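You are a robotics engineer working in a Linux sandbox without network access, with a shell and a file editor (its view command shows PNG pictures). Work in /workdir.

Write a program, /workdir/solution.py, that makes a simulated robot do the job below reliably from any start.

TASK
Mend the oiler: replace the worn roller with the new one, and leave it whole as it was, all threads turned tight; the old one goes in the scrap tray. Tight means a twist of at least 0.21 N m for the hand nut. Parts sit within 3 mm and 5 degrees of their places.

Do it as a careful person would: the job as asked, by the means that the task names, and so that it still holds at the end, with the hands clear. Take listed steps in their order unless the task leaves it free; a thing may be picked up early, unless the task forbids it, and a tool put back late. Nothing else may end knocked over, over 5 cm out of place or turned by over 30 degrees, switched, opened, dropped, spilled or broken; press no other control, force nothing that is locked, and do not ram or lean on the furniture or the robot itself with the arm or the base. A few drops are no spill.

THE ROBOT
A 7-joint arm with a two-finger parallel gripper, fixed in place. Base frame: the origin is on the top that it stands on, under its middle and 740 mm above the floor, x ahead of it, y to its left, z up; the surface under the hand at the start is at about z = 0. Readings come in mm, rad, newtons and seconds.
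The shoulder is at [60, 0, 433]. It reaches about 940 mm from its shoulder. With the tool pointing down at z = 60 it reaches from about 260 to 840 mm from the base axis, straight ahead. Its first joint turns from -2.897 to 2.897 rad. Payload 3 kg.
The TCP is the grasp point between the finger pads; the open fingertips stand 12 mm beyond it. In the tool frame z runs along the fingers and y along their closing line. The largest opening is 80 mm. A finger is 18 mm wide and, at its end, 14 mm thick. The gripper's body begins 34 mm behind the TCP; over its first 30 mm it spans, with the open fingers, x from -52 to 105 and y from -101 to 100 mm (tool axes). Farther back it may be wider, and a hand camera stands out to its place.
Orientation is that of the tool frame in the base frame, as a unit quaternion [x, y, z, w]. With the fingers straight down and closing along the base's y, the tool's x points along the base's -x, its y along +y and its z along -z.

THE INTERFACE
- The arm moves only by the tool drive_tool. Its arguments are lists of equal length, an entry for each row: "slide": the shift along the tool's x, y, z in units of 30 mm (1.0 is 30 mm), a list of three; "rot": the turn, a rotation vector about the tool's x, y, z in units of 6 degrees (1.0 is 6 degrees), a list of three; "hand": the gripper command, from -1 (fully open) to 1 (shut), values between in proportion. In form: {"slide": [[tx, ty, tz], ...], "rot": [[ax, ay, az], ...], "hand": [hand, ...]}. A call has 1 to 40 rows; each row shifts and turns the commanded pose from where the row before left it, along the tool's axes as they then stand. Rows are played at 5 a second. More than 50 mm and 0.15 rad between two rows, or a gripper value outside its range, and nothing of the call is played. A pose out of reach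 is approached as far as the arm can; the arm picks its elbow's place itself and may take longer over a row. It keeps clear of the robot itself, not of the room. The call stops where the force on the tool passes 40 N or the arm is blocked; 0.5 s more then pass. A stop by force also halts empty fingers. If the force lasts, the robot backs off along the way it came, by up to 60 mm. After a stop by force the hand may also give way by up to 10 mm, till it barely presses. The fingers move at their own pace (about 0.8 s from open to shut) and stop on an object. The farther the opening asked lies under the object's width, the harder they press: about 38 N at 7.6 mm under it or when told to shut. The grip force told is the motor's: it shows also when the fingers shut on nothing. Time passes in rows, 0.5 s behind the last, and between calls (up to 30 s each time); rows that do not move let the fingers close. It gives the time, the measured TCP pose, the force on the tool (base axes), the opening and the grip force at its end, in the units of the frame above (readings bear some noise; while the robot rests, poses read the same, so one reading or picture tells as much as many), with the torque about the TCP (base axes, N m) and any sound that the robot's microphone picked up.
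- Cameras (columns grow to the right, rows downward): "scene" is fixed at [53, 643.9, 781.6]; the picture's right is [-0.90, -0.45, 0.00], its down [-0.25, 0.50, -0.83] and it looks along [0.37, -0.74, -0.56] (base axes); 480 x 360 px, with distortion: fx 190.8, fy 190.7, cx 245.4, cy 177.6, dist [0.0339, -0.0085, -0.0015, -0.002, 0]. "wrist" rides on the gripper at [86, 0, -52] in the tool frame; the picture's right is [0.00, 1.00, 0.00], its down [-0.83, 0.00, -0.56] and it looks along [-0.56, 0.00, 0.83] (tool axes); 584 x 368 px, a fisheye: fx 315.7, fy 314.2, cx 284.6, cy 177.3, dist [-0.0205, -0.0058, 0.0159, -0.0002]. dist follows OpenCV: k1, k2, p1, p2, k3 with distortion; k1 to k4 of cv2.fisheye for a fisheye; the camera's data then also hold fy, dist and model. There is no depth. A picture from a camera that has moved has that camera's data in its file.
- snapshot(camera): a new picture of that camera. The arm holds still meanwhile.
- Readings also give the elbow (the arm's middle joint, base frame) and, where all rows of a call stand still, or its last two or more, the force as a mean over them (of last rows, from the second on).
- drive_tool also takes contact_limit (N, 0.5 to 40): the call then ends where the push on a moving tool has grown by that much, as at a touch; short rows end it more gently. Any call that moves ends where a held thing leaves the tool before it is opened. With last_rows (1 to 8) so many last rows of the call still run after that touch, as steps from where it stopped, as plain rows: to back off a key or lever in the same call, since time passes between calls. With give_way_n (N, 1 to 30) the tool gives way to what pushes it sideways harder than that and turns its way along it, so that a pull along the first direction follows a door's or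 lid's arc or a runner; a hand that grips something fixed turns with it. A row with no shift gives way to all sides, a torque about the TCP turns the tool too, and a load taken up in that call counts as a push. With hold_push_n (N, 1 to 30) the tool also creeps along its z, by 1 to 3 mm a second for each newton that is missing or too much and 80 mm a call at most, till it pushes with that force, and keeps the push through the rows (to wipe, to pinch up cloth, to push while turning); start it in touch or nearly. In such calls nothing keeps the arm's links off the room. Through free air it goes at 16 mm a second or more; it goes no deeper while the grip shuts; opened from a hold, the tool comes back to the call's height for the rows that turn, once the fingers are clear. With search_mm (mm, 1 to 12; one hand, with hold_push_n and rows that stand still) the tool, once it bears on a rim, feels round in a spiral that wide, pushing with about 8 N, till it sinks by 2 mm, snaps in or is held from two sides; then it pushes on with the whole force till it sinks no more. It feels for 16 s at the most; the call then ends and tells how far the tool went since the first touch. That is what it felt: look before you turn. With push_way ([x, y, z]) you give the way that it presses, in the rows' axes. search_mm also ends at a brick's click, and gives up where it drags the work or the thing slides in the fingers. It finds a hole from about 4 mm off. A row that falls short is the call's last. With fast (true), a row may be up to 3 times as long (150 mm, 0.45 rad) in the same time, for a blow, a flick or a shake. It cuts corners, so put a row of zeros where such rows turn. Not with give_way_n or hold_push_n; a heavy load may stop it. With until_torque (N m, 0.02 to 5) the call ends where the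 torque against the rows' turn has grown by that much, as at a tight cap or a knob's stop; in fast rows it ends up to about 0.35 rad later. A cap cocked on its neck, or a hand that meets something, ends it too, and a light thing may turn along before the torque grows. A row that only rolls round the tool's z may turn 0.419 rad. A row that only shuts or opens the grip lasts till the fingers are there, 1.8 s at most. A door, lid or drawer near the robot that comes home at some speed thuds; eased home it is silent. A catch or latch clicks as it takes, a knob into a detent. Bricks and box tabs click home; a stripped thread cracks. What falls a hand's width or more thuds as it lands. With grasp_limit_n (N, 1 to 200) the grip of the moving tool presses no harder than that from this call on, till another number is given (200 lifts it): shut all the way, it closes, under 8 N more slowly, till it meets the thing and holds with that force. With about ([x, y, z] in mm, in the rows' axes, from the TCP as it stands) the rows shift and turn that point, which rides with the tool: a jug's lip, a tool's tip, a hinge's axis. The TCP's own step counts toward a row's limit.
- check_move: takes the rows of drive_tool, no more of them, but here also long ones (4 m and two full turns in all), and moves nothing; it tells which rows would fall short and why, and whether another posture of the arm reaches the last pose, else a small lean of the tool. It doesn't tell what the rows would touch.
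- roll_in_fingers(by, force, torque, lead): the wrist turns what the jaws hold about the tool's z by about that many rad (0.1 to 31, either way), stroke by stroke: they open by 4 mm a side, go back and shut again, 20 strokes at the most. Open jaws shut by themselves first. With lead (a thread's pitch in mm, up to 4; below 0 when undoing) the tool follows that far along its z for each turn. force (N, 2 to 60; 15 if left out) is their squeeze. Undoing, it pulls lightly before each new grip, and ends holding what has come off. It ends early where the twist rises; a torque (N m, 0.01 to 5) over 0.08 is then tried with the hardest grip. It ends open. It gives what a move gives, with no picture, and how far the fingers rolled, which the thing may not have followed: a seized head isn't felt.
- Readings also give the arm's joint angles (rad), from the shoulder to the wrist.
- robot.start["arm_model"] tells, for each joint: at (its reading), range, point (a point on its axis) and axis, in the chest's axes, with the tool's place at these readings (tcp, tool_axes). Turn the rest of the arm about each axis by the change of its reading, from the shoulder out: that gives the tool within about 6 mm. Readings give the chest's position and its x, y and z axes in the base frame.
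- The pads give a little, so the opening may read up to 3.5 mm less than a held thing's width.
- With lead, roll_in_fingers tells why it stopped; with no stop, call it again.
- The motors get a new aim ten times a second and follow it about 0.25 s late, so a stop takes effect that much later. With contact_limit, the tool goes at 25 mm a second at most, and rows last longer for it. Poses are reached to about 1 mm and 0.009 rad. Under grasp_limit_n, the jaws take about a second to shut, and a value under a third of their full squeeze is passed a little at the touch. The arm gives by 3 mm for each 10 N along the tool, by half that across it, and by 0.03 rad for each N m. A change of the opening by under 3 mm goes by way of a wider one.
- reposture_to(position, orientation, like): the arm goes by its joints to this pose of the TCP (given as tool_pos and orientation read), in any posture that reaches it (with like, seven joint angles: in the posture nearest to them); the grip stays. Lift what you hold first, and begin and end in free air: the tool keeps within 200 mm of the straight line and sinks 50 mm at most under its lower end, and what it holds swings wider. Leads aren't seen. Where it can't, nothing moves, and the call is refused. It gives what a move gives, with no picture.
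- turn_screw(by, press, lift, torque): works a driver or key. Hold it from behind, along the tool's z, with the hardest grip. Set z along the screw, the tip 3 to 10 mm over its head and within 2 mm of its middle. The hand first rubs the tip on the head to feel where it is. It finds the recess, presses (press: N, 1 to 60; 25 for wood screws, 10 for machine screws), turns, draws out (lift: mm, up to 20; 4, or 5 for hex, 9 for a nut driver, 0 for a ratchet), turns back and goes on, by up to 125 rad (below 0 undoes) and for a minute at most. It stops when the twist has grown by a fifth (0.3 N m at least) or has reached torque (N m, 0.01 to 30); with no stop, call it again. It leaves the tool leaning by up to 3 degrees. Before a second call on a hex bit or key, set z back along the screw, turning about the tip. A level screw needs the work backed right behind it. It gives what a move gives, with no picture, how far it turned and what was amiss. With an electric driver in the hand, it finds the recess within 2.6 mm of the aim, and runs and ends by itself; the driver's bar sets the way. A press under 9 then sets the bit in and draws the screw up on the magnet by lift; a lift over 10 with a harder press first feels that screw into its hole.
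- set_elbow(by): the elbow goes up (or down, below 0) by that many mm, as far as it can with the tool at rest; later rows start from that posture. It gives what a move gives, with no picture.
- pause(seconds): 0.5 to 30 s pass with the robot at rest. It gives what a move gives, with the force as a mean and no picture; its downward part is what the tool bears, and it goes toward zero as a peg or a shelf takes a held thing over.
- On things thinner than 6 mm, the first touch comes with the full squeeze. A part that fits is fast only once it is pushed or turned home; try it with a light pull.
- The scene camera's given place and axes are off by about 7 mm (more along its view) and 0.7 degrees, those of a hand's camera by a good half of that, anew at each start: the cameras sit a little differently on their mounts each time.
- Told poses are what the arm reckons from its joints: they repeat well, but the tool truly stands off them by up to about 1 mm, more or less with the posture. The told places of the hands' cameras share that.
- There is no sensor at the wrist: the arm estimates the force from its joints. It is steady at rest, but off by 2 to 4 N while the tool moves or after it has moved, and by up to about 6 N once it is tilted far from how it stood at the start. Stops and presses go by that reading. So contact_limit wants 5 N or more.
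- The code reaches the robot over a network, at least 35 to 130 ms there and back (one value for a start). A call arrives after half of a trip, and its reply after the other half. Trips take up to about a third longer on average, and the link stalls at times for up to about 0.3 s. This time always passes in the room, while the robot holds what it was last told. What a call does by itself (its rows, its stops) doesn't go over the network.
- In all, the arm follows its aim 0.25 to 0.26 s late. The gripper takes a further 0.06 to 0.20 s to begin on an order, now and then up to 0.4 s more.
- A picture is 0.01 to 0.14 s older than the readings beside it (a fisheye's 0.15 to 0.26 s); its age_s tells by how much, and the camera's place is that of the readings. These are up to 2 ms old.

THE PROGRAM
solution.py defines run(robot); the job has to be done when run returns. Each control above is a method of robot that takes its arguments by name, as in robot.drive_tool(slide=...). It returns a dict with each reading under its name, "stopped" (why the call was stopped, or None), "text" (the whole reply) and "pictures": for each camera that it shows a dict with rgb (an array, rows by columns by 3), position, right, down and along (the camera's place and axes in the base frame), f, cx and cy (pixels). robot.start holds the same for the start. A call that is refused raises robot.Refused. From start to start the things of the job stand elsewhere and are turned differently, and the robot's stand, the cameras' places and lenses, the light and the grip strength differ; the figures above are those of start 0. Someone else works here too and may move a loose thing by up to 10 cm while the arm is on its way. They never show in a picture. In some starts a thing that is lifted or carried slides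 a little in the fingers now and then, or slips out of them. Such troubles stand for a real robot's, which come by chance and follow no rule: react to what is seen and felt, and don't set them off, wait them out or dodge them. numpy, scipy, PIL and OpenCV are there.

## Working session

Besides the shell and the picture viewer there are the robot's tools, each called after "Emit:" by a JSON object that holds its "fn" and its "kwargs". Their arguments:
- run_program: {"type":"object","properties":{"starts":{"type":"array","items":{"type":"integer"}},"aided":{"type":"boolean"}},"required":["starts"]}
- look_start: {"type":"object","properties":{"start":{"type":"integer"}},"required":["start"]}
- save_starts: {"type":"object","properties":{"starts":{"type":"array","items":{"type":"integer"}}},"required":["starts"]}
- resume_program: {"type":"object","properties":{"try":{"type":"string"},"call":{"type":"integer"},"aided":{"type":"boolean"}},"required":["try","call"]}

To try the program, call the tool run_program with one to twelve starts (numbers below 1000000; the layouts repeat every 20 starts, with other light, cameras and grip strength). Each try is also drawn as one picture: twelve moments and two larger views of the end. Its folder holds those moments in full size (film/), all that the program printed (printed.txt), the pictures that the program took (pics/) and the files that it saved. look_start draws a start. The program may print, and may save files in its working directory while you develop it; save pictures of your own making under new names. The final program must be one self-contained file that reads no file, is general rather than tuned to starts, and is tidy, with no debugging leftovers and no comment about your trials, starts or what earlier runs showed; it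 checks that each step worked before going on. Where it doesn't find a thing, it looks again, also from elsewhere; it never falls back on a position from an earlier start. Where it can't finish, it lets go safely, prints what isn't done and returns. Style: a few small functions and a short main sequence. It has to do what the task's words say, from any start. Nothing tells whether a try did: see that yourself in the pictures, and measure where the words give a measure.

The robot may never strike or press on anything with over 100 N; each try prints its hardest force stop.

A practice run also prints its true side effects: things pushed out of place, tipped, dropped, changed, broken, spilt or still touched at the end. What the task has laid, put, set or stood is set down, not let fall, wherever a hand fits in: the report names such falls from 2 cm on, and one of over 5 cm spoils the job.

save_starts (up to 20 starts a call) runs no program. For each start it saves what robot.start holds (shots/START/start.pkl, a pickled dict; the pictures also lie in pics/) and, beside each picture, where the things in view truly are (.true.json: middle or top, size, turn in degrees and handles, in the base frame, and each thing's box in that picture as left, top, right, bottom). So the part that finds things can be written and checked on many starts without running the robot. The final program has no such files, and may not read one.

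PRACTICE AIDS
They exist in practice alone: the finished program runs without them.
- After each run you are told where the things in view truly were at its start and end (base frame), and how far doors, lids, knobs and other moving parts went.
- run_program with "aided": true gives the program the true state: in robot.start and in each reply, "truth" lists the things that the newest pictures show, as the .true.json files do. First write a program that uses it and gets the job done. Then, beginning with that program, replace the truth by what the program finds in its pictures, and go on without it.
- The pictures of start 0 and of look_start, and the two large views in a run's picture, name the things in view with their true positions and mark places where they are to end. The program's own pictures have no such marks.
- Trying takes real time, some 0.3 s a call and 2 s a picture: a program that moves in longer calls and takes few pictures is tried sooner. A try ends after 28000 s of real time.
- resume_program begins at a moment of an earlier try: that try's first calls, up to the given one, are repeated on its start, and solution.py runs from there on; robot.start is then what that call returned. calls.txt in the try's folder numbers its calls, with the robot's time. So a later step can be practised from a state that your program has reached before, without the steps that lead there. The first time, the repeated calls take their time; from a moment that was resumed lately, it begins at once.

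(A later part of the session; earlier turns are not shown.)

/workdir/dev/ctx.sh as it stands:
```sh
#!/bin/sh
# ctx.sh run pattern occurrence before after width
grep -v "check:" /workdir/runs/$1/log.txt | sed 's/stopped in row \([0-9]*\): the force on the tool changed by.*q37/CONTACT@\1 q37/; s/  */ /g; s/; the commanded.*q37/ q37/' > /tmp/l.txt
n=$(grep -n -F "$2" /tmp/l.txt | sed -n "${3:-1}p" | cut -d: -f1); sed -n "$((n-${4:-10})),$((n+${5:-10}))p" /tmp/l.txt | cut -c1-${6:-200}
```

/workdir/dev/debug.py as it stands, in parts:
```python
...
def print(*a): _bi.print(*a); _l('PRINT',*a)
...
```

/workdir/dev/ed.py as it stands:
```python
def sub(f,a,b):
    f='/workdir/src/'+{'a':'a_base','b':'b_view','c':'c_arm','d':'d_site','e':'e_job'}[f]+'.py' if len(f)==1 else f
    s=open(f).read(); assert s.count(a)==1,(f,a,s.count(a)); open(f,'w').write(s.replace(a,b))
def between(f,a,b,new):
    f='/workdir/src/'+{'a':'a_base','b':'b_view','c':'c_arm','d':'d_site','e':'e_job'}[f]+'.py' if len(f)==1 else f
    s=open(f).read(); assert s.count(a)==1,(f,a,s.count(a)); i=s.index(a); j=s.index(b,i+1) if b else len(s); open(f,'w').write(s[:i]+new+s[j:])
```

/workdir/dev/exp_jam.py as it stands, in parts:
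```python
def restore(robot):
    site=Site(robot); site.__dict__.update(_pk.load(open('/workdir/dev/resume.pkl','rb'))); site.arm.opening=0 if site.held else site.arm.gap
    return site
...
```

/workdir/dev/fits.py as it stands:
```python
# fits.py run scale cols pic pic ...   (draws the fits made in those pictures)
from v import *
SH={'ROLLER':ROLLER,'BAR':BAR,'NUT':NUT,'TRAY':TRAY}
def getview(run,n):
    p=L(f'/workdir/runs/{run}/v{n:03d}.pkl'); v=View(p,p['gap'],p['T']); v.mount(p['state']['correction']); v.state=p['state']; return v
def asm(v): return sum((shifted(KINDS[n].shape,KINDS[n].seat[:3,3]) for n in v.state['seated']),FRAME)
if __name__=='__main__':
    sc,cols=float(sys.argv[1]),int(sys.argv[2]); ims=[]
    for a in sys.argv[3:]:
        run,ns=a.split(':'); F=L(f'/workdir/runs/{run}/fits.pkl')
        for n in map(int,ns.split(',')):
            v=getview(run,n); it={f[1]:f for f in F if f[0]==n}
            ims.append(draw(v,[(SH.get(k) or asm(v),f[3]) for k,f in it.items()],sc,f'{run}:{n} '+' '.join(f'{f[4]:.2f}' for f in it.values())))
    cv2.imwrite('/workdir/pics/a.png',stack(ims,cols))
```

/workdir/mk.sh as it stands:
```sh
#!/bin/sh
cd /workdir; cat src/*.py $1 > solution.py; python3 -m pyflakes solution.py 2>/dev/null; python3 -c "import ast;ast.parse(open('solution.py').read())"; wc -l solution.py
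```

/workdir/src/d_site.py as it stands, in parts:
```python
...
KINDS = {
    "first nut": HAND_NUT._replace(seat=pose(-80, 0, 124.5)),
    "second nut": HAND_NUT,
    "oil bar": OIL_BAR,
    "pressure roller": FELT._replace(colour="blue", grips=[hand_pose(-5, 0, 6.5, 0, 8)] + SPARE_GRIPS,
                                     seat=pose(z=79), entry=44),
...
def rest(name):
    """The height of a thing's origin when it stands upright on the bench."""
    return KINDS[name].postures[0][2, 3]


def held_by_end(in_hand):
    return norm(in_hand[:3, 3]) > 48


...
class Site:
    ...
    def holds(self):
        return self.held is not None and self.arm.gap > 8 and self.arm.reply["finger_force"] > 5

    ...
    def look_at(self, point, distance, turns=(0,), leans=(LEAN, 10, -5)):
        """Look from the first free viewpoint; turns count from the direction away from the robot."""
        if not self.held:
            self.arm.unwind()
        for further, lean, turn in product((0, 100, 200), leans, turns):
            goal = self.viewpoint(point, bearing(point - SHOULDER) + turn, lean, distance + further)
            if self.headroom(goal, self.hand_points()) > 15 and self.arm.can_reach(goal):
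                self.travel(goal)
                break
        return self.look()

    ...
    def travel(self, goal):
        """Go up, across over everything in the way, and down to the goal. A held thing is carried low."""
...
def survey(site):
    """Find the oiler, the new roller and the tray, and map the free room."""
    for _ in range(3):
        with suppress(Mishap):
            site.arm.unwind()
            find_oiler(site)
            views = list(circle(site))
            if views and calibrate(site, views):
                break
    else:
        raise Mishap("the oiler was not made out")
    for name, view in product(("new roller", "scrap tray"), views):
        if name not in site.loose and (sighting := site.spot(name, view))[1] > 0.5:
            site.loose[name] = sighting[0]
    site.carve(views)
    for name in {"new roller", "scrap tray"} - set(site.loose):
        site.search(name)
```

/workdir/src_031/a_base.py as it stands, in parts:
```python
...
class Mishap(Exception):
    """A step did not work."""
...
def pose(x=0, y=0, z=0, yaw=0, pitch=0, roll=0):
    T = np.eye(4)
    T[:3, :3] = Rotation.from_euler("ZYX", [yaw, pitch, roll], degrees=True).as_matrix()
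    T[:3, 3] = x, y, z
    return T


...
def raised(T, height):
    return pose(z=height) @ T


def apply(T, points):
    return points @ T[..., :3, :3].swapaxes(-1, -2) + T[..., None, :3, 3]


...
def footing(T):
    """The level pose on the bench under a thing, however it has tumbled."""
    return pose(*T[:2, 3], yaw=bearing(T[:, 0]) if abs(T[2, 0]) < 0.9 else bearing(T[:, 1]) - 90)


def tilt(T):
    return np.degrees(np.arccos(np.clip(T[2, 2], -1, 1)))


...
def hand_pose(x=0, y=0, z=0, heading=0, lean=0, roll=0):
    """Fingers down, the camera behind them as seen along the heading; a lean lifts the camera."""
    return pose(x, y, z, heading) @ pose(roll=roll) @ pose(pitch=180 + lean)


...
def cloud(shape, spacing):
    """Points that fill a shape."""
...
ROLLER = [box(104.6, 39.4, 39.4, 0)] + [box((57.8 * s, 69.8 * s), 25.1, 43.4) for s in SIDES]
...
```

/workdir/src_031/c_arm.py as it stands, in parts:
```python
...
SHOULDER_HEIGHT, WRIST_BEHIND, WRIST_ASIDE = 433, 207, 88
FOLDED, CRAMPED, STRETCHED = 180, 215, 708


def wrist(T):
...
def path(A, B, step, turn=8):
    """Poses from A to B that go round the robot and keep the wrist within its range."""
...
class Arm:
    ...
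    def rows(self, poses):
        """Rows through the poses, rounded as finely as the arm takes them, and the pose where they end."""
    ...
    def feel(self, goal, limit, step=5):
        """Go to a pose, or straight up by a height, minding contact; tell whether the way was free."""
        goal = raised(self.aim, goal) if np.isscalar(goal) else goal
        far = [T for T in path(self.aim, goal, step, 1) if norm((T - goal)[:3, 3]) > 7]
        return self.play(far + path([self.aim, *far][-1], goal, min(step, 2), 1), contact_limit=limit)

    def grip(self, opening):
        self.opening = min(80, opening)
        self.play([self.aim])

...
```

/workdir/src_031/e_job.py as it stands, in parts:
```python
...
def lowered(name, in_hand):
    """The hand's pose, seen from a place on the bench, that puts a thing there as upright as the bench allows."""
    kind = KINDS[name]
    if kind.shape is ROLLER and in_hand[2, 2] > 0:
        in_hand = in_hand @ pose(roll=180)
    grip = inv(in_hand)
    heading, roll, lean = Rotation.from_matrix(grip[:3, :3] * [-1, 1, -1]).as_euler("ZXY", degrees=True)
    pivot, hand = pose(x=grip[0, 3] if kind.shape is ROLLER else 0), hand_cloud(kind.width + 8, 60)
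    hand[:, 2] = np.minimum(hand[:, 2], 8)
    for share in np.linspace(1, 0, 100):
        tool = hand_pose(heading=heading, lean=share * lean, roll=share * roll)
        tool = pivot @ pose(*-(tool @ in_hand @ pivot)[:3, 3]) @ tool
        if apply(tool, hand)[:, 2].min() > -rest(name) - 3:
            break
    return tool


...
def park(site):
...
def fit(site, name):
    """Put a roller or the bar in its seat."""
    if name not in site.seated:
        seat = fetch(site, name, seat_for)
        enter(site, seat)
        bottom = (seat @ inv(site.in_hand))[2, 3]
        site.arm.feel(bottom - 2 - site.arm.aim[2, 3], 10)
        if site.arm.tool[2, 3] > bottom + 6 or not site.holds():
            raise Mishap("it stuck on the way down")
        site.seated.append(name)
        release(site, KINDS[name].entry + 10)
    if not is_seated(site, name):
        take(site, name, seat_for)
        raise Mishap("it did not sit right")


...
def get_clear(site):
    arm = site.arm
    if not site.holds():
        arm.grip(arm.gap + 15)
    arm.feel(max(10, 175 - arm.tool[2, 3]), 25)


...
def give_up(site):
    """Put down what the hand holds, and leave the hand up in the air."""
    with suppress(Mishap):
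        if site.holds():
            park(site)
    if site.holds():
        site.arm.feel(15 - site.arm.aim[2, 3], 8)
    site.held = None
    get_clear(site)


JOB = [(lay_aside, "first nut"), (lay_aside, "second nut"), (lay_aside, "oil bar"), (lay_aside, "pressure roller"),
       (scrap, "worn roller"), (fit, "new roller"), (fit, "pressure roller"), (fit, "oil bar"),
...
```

```bash
cd /workdir && grep -n "PRINT" runs/033_start151/log.txt runs/033_start147/log.txt | cut -c1-170; dev/ctx.sh 033_start151 "PRINT" 2 14 8 250 | grep -v "locate"
```

```text
runs/033_start151/log.txt:204:PRINT The oil bar: the arm was stopped on its way.
runs/033_start151/log.txt:212:PRINT The oil bar: the arm was stopped on its way.
runs/033_start151/log.txt:222:PRINT The oil bar: the arm was stopped on its way.
runs/033_start151/log.txt:232:PRINT The oil bar: the arm was stopped on its way.
runs/033_start151/log.txt:242:PRINT The oil bar: the arm was stopped on its way.
runs/033_start151/log.txt:252:PRINT The oil bar: the arm was stopped on its way.
runs/033_start151/log.txt:262:PRINT The oil bar: the arm was stopped on its way.
runs/033_start151/log.txt:272:PRINT The oil bar: the arm was stopped on its way.
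runs/033_start151/log.txt:276:PRINT Stopped: the oil bar could not be dealt with. Not done: lay_aside oil bar, lay_aside pressure roller, scrap worn roller, fit new rolle
runs/033_start147/log.txt:193:PRINT The oil bar: the arm was stopped on its way.
runs/033_start147/log.txt:425:PRINT The oil bar: the hand cannot get at it.
runs/033_start147/log.txt:461:PRINT The oil bar: the hand cannot get at it.
runs/033_start147/log.txt:502:PRINT The oil bar: the hand cannot get at it.
runs/033_start147/log.txt:541:PRINT The oil bar: the hand cannot get at it.
runs/033_start147/log.txt:589:PRINT The oil bar: the oil bar was not found.
runs/033_start147/log.txt:616:PRINT The oil bar: the hand cannot get at it.
runs/033_start147/log.txt:637:PRINT The oil bar: the oil bar was not found.
runs/033_start147/log.txt:656:PRINT The oil bar: the oil bar was not found.
runs/033_start147/log.txt:660:PRINT Stopped: the oil bar could not be dealt with. Not done: fit oil bar, screw_on second nut, screw_on first nut
 315.9 #176 drive n3 [390.7, 73.5, 178.7] F [-0.2, -0.2, -2.1] Tz 0.17 gap 30.0 36.0 q37 -0.182 -0.267 
 317.4 #177 drive n1 [390.7, 73.3, 178.6] F [0.0, -0.6, 1.3] Tz 0.14 gap 40.0 0.1 q37 -0.182 -0.267 
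 318.5 #178 drive n1 [390.7, 73.3, 178.6] F [0.5, -1.6, 0.7] Tz 0.09 gap 0.0 28.0 q37 -0.182 -0.267 
DROP ('oil bar', 'lay_aside') [ 28.34 20.94 177.05 0.07 -0.07 0.02] [390.7, 73.3, 178.6] gap 0.0
[390.7, 73.3, 178.6] held thing left
!! MISHAP in park : the arm was stopped on its way
PRINT The oil bar: the arm was stopped on its way.
== recover ['oil bar'] real 339
 319.9 #179 drive n1 [390.7, 73.3, 178.5] F [1.4, -1.2, 0.1] Tz 0.09 gap 15.1 0.1 q37 -0.182 -0.267 
 321.4 #180 drive n5 25 [391.3, 73.2, 188.2] F [-0.7, -2.5, 0.1] Tz 0.07 gap 15.1 0.1 q37 -0.182 -0.271 
 325.4 #182 drive n17 [387.1, 32.6, 321.4] F [0.9, -1.0, -0.9] Tz 0.18 gap 15.1 0.0 q37 -0.33 0.627 [ 0.3 -0.3 -0.3 2.7 0.2 1.1 0.6] 
 PIC 25
 328.1 #185 drive n10 [334.7, 85.7, 252.0] F [0.1, -2.7, 0.0] Tz 0.28 gap 15.1 0.0 OUT q37 -0.949 1.897 
!! MISHAP in recover : the arm was stopped on its way
PRINT The oil bar: the arm was stopped on its way.
== recover ['oil bar'] real 347
 329.1 #186 drive n1 [334.8, 84.7, 251.9] F [0.3, -2.6, -0.8] Tz 0.22 gap 30.0 0.1 q37 -0.949 1.892 
 330.6 #187 drive n5 25 [334.7, 85.4, 261.8] F [-1.6, -1.7, -0.1] Tz 0.03 gap 30.0 0.1 q37 -0.916 1.873 
 332.0 #188 drive n4 [334.4, 84.3, 420.1] F [-1.3, -1.1, -1.2] Tz 0.16 gap 30.0 0.1 q37 -0.578 1.707 
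 335.1 #189 repos n0 [470.4799867127681, 128.08661330633151, 420.0] [-0.15065752509872937, 0.9885860155449933, 9.225112793981048e-18, 6.053343498095059e-17] [np.float64(0.30246671170235323), 0, 0, 2, 0, 1.1, 0] [470.4, 128.2, 420.1] F [-0.1, -0.1, -0
 339.2 #191 drive n17 [387.0, 32.9, 320.9] F [-0.2, -1.4, -1.5] Tz 0.19 gap 30.0 0.1 q37 0.049 0.524 [-0.1 -0.3 0. 2.7 0.3 1.1 0.5] 
 PIC 26
 342.9 #194 drive n10 [336.0, 84.9, 248.6] F [-0.8, 0.5, 0.4] Tz 0.27 gap 30.0 0.1 OUT q37 -0.946 1.888 
```

```bash
cd /workdir && sed -n '186,260p;380,470p' runs/033_start147/log.txt | grep -v "locate\|drive\|check" | cut -c1-190
```

```text
== park [] real 315
DROP ('oil bar', 'lay_aside') [-23.05 -19.91 176.24  31.23  -0.05   0.04] [527.4, 124.9, 176.5] gap 0.0
[527.4, 124.9, 176.5] held thing left
!! MISHAP in park : the arm was stopped on its way
PRINT The oil bar: the arm was stopped on its way.
== recover ['oil bar'] real 322
       PIC 21
       PIC 22
       PIC 23
       PIC 24
   POSTURE oil bar [ 102.55   -4.44   15.76   88.32   -1.82 -110.36] 0.38 truth [([592.0, -24.0, 20.0], 15.0, 100)]
       PIC 25
   POSTURE oil bar [595.83 -34.79  16.99  15.62  -1.02  98.22] 0.89 truth [([592.0, -24.0, 20.0], 15.0, 100)]
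       PIC 26
   POSTURE oil bar [593.29 -33.83  19.96  15.25   1.49  98.8 ] 0.84 truth [([592.0, -24.0, 20.0], 15.0, 100)]
== persist ['pressure roller'] real 388
== take ['pressure roller'] real 388
== hang_in [] real 553
       PIC 44
       INHAND pressure roller [-0.52  0.17  0.25  0.24 -0.33  0.03] oil [  0.19   0.57 112.16  -0.11  -0.3   -0.14] truth [([550.0, 145.0, 111.0], 0.0, 0)]
   HEIGHT 33.6 part [ 0.19  0.57 33.16 -0.11 -0.3  -0.14]
== is_seated ['pressure roller'] real 566
== off_seat ['pressure roller'] real 566
       PIC 45
   SEATED [-0.67  0.15 -0.93  0.61 -0.16 -0.39]
   SEATED True
== persist ['oil bar'] real 571
== take ['oil bar'] real 571
       PIC 46
       PIC 47
       PIC 48
       PIC 49
       PIC 50
       PIC 51
       PIC 52
       PIC 53
   POSTURE oil bar [595.94 -36.21  17.53  15.35  -0.99  95.4 ] 0.88 truth [([592.0, -24.0, 20.0], 15.0, 100)]
       PIC 54
   POSTURE oil bar [593.82 -34.72  19.7   15.21   1.43  98.68] 0.84 truth [([592.0, -24.0, 20.0], 15.0, 100)]
!! MISHAP in take : the hand cannot get at it
PRINT The oil bar: the hand cannot get at it.
== recover ['oil bar'] real 614
       PIC 55
   POSTURE oil bar [940.97 387.41  15.33  74.55   9.42 100.92] 0.69 truth [([592.0, -24.0, 20.0], 15.0, 100)]
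   POSTURE oil bar [594.87 -36.03  16.52  15.42  -0.43  95.6 ] 0.88 truth [([592.0, -24.0, 20.0], 15.0, 100)]
       PIC 56
   POSTURE oil bar [593.79 -34.31  19.48  15.22   1.26  98.61] 0.83 truth [([592.0, -24.0, 20.0], 15.0, 100)]
== take ['oil bar'] real 634
       PIC 57
       PIC 58
       PIC 59
       PIC 60
 602.2 #341 repos n0 [471.10644595196936, -126.06145365154453, 420.0] [0.14822027153213188, 0.9889543726112651, -9.075874055028843e-18, 6.055599034605824e-17] [np.float64(-0.2975368455976648
       PIC 61
       PIC 62
       PIC 63
       PIC 64
   POSTURE oil bar [935.82 384.16  18.37  75.37   8.53  98.78] 0.67 truth [([592.0, -24.0, 20.0], 15.0, 100)]
   POSTURE oil bar [595.98 -36.03  16.51  15.34  -1.18  95.37] 0.89 truth [([592.0, -24.0, 20.0], 15.0, 100)]
       PIC 65
   POSTURE oil bar [593.41 -34.23  19.66  15.22   1.38  98.68] 0.83 truth [([592.0, -24.0, 20.0], 15.0, 100)]
!! MISHAP in take : the hand cannot get at it
PRINT The oil bar: the hand cannot get at it.
== recover ['oil bar'] real 687
       PIC 66
   POSTURE oil bar [939.81 391.59  16.44  73.48   9.76  99.98] 0.66 truth [([592.0, -24.0, 20.0], 15.0, 100)]
   POSTURE oil bar [595.52 -36.22  18.16  15.4   -0.33  95.29] 0.88 truth [([592.0, -24.0, 20.0], 15.0, 100)]
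       PIC 67
```

View /workdir/runs/033_start147/film.png

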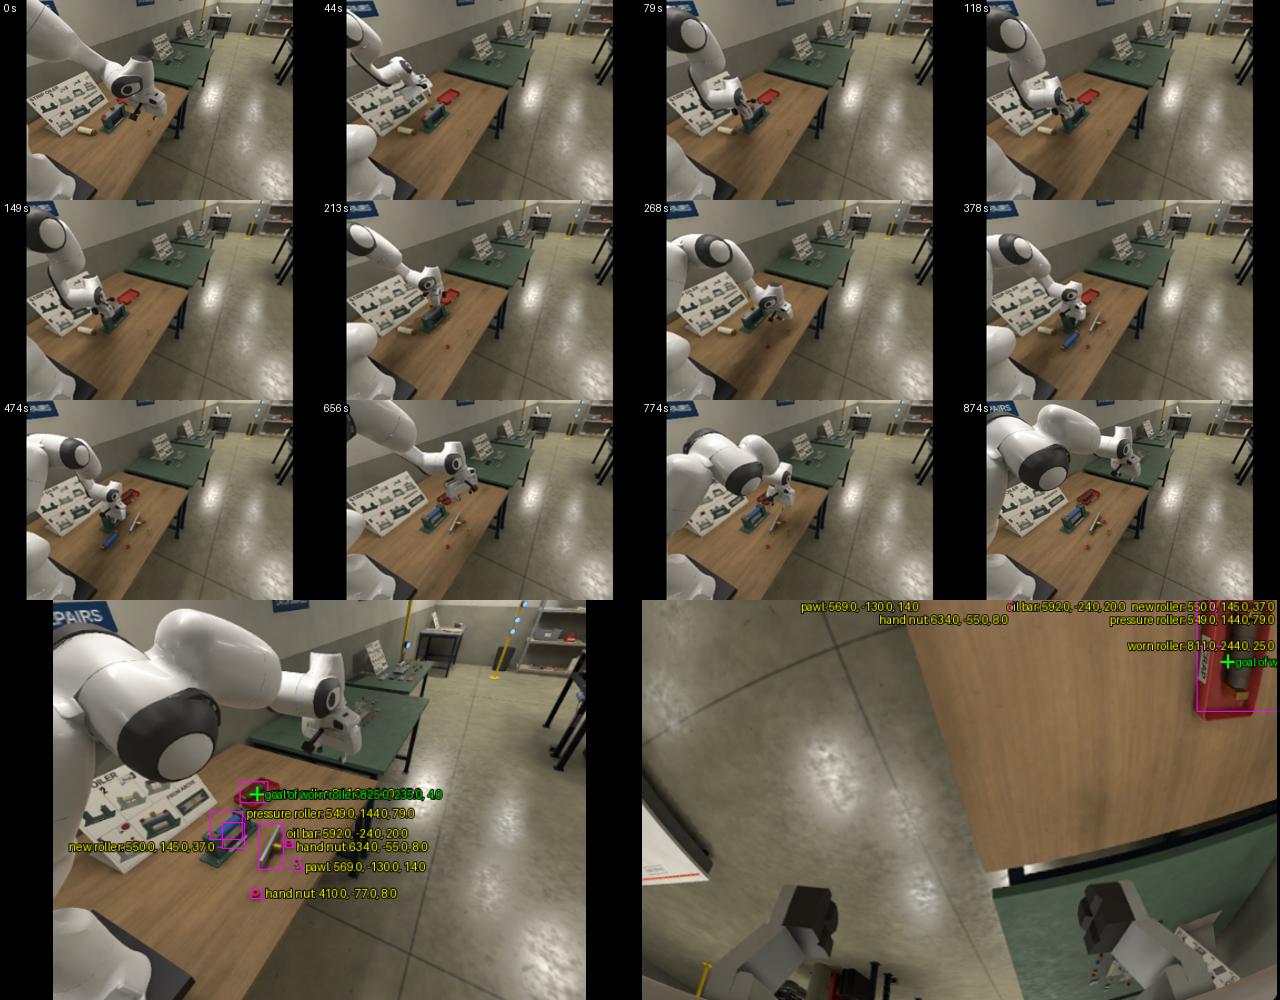

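```bash
cd /workdir/dev && cat > /tmp/e.py <<'EOF'
import sys; sys.path.insert(0,'/workdir/dev')
from ed import *
sub('c','''    def grip(self, opening):
''','''    def slide(self, height, limit):
        """Go straight up or down to about a height; a part that wedges in its guides is rocked free."""
        for pitch, roll in ROCKING:
            level = raised(footing(self.aim), self.aim[2, 3])
            if pitch or roll:
                self.feel(level @ pose(pitch=pitch, roll=roll) @ inv(level) @ self.aim, 20)
            self.feel(height - self.aim[2, 3], limit)
            if abs(self.tool[2, 3] - height) < 8:
                return True
        return False

    def grip(self, opening):
''')
sub('c','''FOLDED, CRAMPED, STRETCHED = 180, 215, 708
''','''FOLDED, CRAMPED, STRETCHED = 180, 215, 708
ROCKING = [(0, 0), (0, 0), (0, 2.5), (0, -5), (-1.5, 2.5), (3, 0), (-1.5, 0)]
''')
sub('e','''        bottom = (seat @ inv(site.in_hand))[2, 3]
        site.arm.feel(bottom - 2 - site.arm.aim[2, 3], 10)
        if site.arm.tool[2, 3] > bottom + 6 or not site.holds():
''','''        if not site.arm.slide((seat @ inv(site.in_hand))[2, 3] - 2, 10) or not site.holds():
''')
sub('e','''    arm.feel(max(10, 175 - arm.tool[2, 3]), 25)
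''','''    if not arm.slide(max(175, arm.tool[2, 3] + 10), 25) and arm.reply["stopped"]:
        raise Mishap("the hand did not come clear")
''')
sub('e','''        if site.holds():
            park(site)
    if site.holds():
        site.arm.feel(15 - site.arm.aim[2, 3], 8)
    site.held = None
    get_clear(site)
''','''        if site.holds():
            get_clear(site)
            park(site)
    with suppress(Mishap):
        if site.holds():
            site.arm.slide(15, 8)
        site.held = None
        get_clear(site)
''')
sub('e','''    for share in np.linspace(1, 0, 100):
        tool = hand_pose(heading=heading, lean=share * lean, roll=share * roll)
''','''    for share in np.linspace(2, 0, 200):
        tool = hand_pose(heading=heading, lean=min(1, share) * lean, roll=max(0, share - 1) * roll)
''')
sub('d','''                self.travel(goal)
                break
''','''                with suppress(Mishap):
                    self.travel(goal)
                break
''')
EOF
cp -r ../src ../src_033 && python3 /tmp/e.py && cd .. && ./mk.sh dev/debug.py && cat dev/t15.py | head -40
```

```text
1444 solution.py
from rel2 import *
def P(T): return np.r_[T[:3,3],Rotation.from_matrix(T[:3,:3]).as_euler('ZYX',degrees=True)]
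def H(T): return np.r_[T[:3,3],Rotation.from_matrix(T[:3,:3]*[-1,1,-1]).as_euler("ZXY",degrees=True)]
class A:
    opening=80; aim=pose(400,0,200)
    def unwind(s): pass
    def can_reach(s,g): return -205<polar(g)[0][3]<115 and FOLDED+3<stretch(g)<STRETCHED-3
def mk(run):
    site,vs=survey_views(run); site.carve(vs); site.held=None; site.arm=A(); return site
if __name__=='__main__':
  for run in ('016_start7','016_start18','016_start12'):
    site=mk(run)
    print('--- tumbles',run)
    for name,post in (('first nut',KINDS['first nut'].postures[1]),('first nut',KINDS['first nut'].postures[3]),('pressure roller',pose(z=19.7,roll=-89))):
        site.seated=[n for n in site.seated if n!=name]
        T=site.oiler@pose(80,-130,0,40)@post
        for i in range(7):
            site.loose[name]=T; t=time.time()
            c=choose_grip(site,name,seat_for,5)
            if c is None: print('none'); break
            site.loose.pop(name)
            ih=inv(c[1])@c[0]; low=lowered(name,ih); pl=place_on_bench(site,name,ih); T2=pl@low@ih
            print(name,'at',P(inv(site.oiler)@T)[:2],'tilt',round(tilt(T)),'grip',H(inv(footing(T))@c[1])[3:],'seat',seat_for(site,name,ih) is not None,'low',H(low)[3:],'-> tilt',round(tilt(T2)),round(time.time()-t,1))
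            if tilt(T)<15: break
            tl=tilt(T2)
            if name=='first nut': T=footing(T2)@(KINDS[name].postures[0] if tl<40 else KINDS[name].postures[1] if tl>115 else pose(z=13.2)@pose(yaw=bearing(inv(footing(T2))[:3,:3]@T2[:3,2]))@pose(pitch=90))
            else: T=footing(T2)@(KINDS[name].postures[0] if tl<30 else pose(z=19.7,roll=69))
        site.loose.pop(name,None)
  for run in ('016_start17','016_start0','016_start18','016_start2','016_start6','016_start10','016_start11','016_start12','016_start15','016_start16','016_start19'):
    site=mk(run); site.seated=[]; t=time.time(); o=grips_with_room(site,'new roller',5); c=choose_grip(site,'new roller',seat_for,5)
    print(run,P(inv(site.oiler)@site.loose['new roller']),len(o),None if c is None else (H(inv(c[0])@c[1]),seat_for(site,'new roller',inv(c[1])@c[0]) is not None),round(time.time()-t,1))
```

```bash
cd /workdir/dev && cat rel2.py | head -12; cat > t50.py <<'EOF'
import sys,numpy as np
np.set_printoptions(suppress=True,precision=1,linewidth=200)
import glob
def load(d):
    g={}; exec(''.join(open(f).read() for f in sorted(glob.glob(f'/workdir/{d}/*.py'))),g); return g
old,new=load('src_033'),load('src')
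for G in (old,new):
    globals().update(G)
    def P(T): return np.r_[T[:3,3],Rotation.from_matrix(T[:3,:3]).as_euler('ZYX',degrees=True)]
    name='worn roller'; kind=KINDS[name]; place=pose(z=19.7,roll=80); rows=[]
    for grip,T in product(kind.grips,[place@pose(yaw=t) for t in kind.turns]):
        tool=raised(footing(T),21)@grip; ih=inv(tool)@T; low=lowered(name,ih); R=raised(low@ih,21)
        rows.append((held_by_end(ih),tilt(R)//4,np.r_[grip[0,3],Rotation.from_matrix(grip[:3,:3]*[-1,1,-1]).as_euler("ZXY",degrees=True)[1:]],P(R)[2:],apply(R,cloud(ROLLER,4))[:,2].min()))
    rows.sort(key=lambda r:r[:2])
    for r in rows[:6]+rows[30:34]+rows[70:74]: print(r[1],r[2],r[3],round(r[4],1))
    print('lowest',min(r[4] for r in rows), np.mean([r[4]<-8 for r in rows]))
    for name,post in (('oil bar',pose(z=17.6,roll=100)),('first nut',pose(z=13.2,pitch=90)),('first nut',pose(z=4.6,roll=180))):
        kind=KINDS[name]; rows=[]
        for grip,T in product(kind.grips,[post@pose(yaw=t) for t in kind.turns]):
            tool=raised(footing(T),max(min(rest(name),21),T[2,3]))@grip; ih=inv(tool)@T; low=lowered(name,ih); R=raised(low@ih,rest(name))
            rows.append((round(tilt(R)),round(apply(R,cloud(kind.shape,4))[:,2].min())))
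        print(name,sorted(rows)[:10])
EOF
python3 t50.py
```

```text
from fits import *
class S(Site):
    def __init__(s): s.relief=np.full((CELLS,CELLS),LEVELS[0],np.float32); s.votes=np.zeros((CELLS,CELLS)); s.barred=[]
def show(site,run,h):
    im=cv2.applyColorMap(np.uint8(np.clip(h,0,290)/290*255),cv2.COLORMAP_JET).transpose(1,0,2)[::-1].copy()
    im=cv2.resize(im,None,fx=2,fy=2,interpolation=cv2.INTER_NEAREST); org=site.oiler[:2,3]-CELL*CELLS/2
    def px(p): return int((p[0]-org[0])/CELL*2),int(CELLS*2-(p[1]-org[1])/CELL*2)
    for f in sorted(glob.glob(f'/workdir/runs/{run}/v*.pkl'))[:9]:
        for t in L(f)['truth'] or []:
            if t.get('centre') and t.get('size'):
                T=pose(*t['centre'],t.get('yaw') or 0); s=np.array(t['size'])/2
                P=apply(T,np.array([[-1,-1,0],[1,-1,0],[1,1,0],[-1,1,0]])*s)
5.0 [-0. 22. -0.] [21.   0.   0.  22.3] -3.8
5.0 [-22.  22.  -0.] [21.   0.   0.  22.3] -3.8
5.0 [22. 22. -0.] [21.   0.   0.  22.3] -3.8
5.0 [-40.  22.  -0.] [21.   0.   0.  22.3] -3.8
5.0 [40. 22. -0.] [21.   0.   0.  22.3] -3.8
5.0 [ -1.5  22.  -10. ] [20.9 -2.3  3.3 23.4] -8.0
6.0 [26.2 22.  26. ] [16.7  6.2 -9.5 24.7] -19.4
6.0 [ 26.2 -22.   26. ] [ 16.7  -6.2  -9.5 -24.7] -19.4
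6.0 [44.2 22.  26. ] [13.7  6.2 -9.5 24.7] -22.4
6.0 [ 44.2 -22.   26. ] [ 13.7  -6.2  -9.5 -24.7] -22.4
8.0 [46.7 22.  44. ] [  5.9  11.1 -18.9  26.9] -40.4
8.0 [ 46.7 -22.   44. ] [  5.9 -11.1 -18.9 -26.9] -40.4
9.0 [ 3.2 12.  26. ] [ 20.4   7.4 -11.5  35. ] -18.0
9.0 [-18.8  12.   26. ] [ 24.7   7.4 -11.5  35. ] -13.7
lowest -51.73968321573216 0.6764705882352942
oil bar [(3, -2), (26, -6), (29, -7), (55, -3), (59, -2), (72, -57), (74, -63), (74, -63), (80, -44), (83, 9)]
first nut [(14, -2), (18, -2), (37, -3), (60, -3), (71, -4), (71, -4), (71, -4), (71, -4), (71, -4), (71, -4)]
first nut [(103, -3), (103, -3), (103, -3), (103, -3), (103, -3), (103, -3), (103, -3), (103, -3), (107, -3), (107, -3)]
5.0 [-0. 22. -0.] [21.   0.   0.  22.7] -3.9
5.0 [-22.  22.  -0.] [21.   0.   0.  22.7] -3.9
5.0 [22. 22. -0.] [21.   0.   0.  22.7] -3.9
5.0 [-40.  22.  -0.] [21.   0.   0.  22.7] -3.9
5.0 [40. 22. -0.] [21.   0.   0.  22.7] -3.9
5.0 [ -0. -22.  -0.] [ 21.   -0.    0.  -22.7] -3.9
7.0 [26.2 22.  26. ] [21.   0.   0.  28.6] -4.1
7.0 [ 26.2 -22.   26. ] [ 21.    0.    0.  -28.6] -4.1
7.0 [27.5 22.  35. ] [21.   0.   0.  31.5] -4.1
7.0 [ 27.5 -22.   35. ] [ 21.   -0.    0.  -31.5] -4.1
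8.0 [46.7 22.  44. ] [21.  0.  0. 35.] -4.0
8.0 [ 46.7 -22.   44. ] [ 21.   0.   0. -35.] -4.0
9.0 [ 3.2 12.  26. ] [21.   0.   0.  39.6] -3.7
9.0 [-18.8  12.   26. ] [21.   0.   0.  39.6] -3.7
lowest -4.05989823908557 0.0
oil bar [(3, -1), (27, -7), (29, -7), (56, -3), (59, -2), (84, 9), (93, -58), (94, -56), (94, -56), (97, -39)]
first nut [(14, -2), (18, -2), (38, -3), (60, -3), (71, -4), (71, -4), (71, -4), (71, -4), (71, -4), (71, -4)]
first nut [(104, -3), (104, -3), (104, -3), (104, -3), (104, -3), (104, -3), (104, -3), (104, -3), (107, -3), (107, -3)]<sys>:0: UserWarning: Gimbal lock detected. Setting third angle to zero since it is not possible to uniquely determine all angles.
```

```bash
cd /workdir && cat dev/exp_dropbar.py; cat dev/exp_drop.py; grep -h "DROP" runs/033_*/log.txt; for r in 143 151 209; do head -3 runs/033_start$r/log.txt | cut -c1-150; done
```

```text
VERIFY=False
_play=Arm.play
_D={'done':set(),'rs':None}
def _dp(arm,poses,**opt):
    site=_S.get('site')
    if site is not None and getattr(site,'held',None) and not opt and len(poses)>2 and site.holds() and arm.opening==0:
        if _D['rs'] is None: _D['rs']=np.random.default_rng(int(abs(site.oiler[0,3])*1000)%99991+SEED)
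        rs=_D['rs']; key=(site.held,_D.get('step'))
        q=[(inv(site.oiler)@T@site.in_hand)[:3,3] for T in poses]
        idx=[i for i,p in enumerate(q) if abs(p[0])<40 and abs(p[1])<40]
        if idx and key not in _D['done']:
            _D['done'].add(key)
            if site.held=="oil bar" and norm(site.oiler[:2,3]-[245,400])>10:
                i=rs.choice(idx); _play(arm,poses[:i+1])
                arm.opening=arm.gap+10; _play(arm,[arm.aim]); arm.opening=0; _play(arm,[arm.aim])
                _l('DROP',key,_p(inv(site.oiler)@arm.tool@site.in_hand),arm.tool[:3,3].round(1).tolist(),'gap',arm.gap); _bi.print('DROP',key)
                _l(arm.tool[:3,3].round(1).tolist(),'held thing left')
                return False
    return _play(arm,poses,**opt)
Arm.play=_dp
_pe=persist
def persist(site,step,name):
    _D['step']=step.__name__; return _pe(site,step,name)
SEED,ODDS=1,0.35


VERIFY=False
_play=Arm.play
_D={'done':set(),'rs':None}
def _dp(arm,poses,**opt):
    site=_S.get('site')
    if site is not None and getattr(site,'held',None) and not opt and len(poses)>2 and site.holds() and arm.opening==0:
        if _D['rs'] is None: _D['rs']=np.random.default_rng(int(abs(site.oiler[0,3])*1000)%99991+SEED)
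        rs=_D['rs']; key=(site.held,_D.get('step'))
        q=[(inv(site.oiler)@T@site.in_hand)[:3,3] for T in poses]
        idx=[i for i,p in enumerate(q) if abs(p[0])<105 and abs(p[1])<35]
        if idx and key not in _D['done']:
            _D['done'].add(key)
            if rs.random()<ODDS:
                i=rs.choice(idx); _play(arm,poses[:i+1])
                arm.opening=arm.gap+10; _play(arm,[arm.aim]); arm.opening=0; _play(arm,[arm.aim])
                _l('DROP',key,_p(inv(site.oiler)@arm.tool@site.in_hand),arm.tool[:3,3].round(1).tolist(),'gap',arm.gap); _bi.print('DROP',key)
                _l(arm.tool[:3,3].round(1).tolist(),'held thing left')
                return False
    return _play(arm,poses,**opt)
Arm.play=_dp
_pe=persist
def persist(site,step,name):
    _D['step']=step.__name__; return _pe(site,step,name)
SEED,ODDS=1,0.35
DROP ('oil bar', 'lay_aside') [-28.09 -30.3  176.59  46.88  -0.02  -0.65] [63.2, -520.7, 177.1] gap 0.0
DROP ('oil bar', 'lay_aside') [ 27.65 -18.38 176.39   0.09   0.21  -0.13] [528.5, 226.4, 177.4] gap 0.0
DROP ('oil bar', 'fit') [  0.26   0.53 175.15   0.05  -0.09  -0.24] [500.0, 245.0, 176.9] gap 0.0
DROP ('oil bar', 'lay_aside') [ 14.53  -6.87 176.18   0.02   0.12   0.17] [496.7, -230.9, 177.7] gap 0.0
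DROP ('oil bar', 'fit') [ -0.02   0.74 174.62   0.12  -0.2    0.09] [491.0, -215.0, 175.6] gap 0.0
DROP ('oil bar', 'lay_aside') [  1.53 -37.3  176.35   0.41   0.08  -0.13] [500.0, 207.1, 178.1] gap 0.0
DROP ('oil bar', 'fit') [  1.77 -18.6  177.08   0.4   -0.09   0.02] [500.9, 226.4, 178.0] gap 31.3
DROP ('oil bar', 'lay_aside') [-23.05 -19.91 176.24  31.23  -0.05   0.04] [527.4, 124.9, 176.5] gap 0.0
DROP ('oil bar', 'lay_aside') [ -0.13  -0.06 178.36   0.04  -1.28  -0.05] [549.7, 244.5, 178.4] gap 0.0
DROP ('oil bar', 'fit') [  0.53   0.09 175.01  -0.1   -0.24  -0.17] [550.6, 245.0, 175.8] gap 0.0
DROP ('oil bar', 'lay_aside') [ 28.34  20.94 177.05   0.07  -0.07   0.02] [390.7, 73.3, 178.6] gap 0.0
== survey [] real 0
== find_oiler [] real 0
       PIC 0
== survey [] real 0
== find_oiler [] real 0
       PIC 0
== survey [] real 0
== find_oiler [] real 0
       PIC 0
```

```bash
cd /workdir && grep FIX runs/033_start151/log.txt; sed 's/norm(site.oiler\[:2,3\]-\[245,400\])>10/norm(site.oiler[:2,3]-[362,52])<12/; s/^VERIFY=False/VERIFY=False/' dev/exp_dropbar.py > dev/exp_dropbar2.py && ./mk.sh "dev/debug.py dev/exp_dropbar2.py"
```

```text
   FIX [ 1.87  2.96 -0.52 -0.03  0.28  0.05] OILER [385.84  38.74   0.08  45.13   0.02  -0.02]
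1470 solution.py
```

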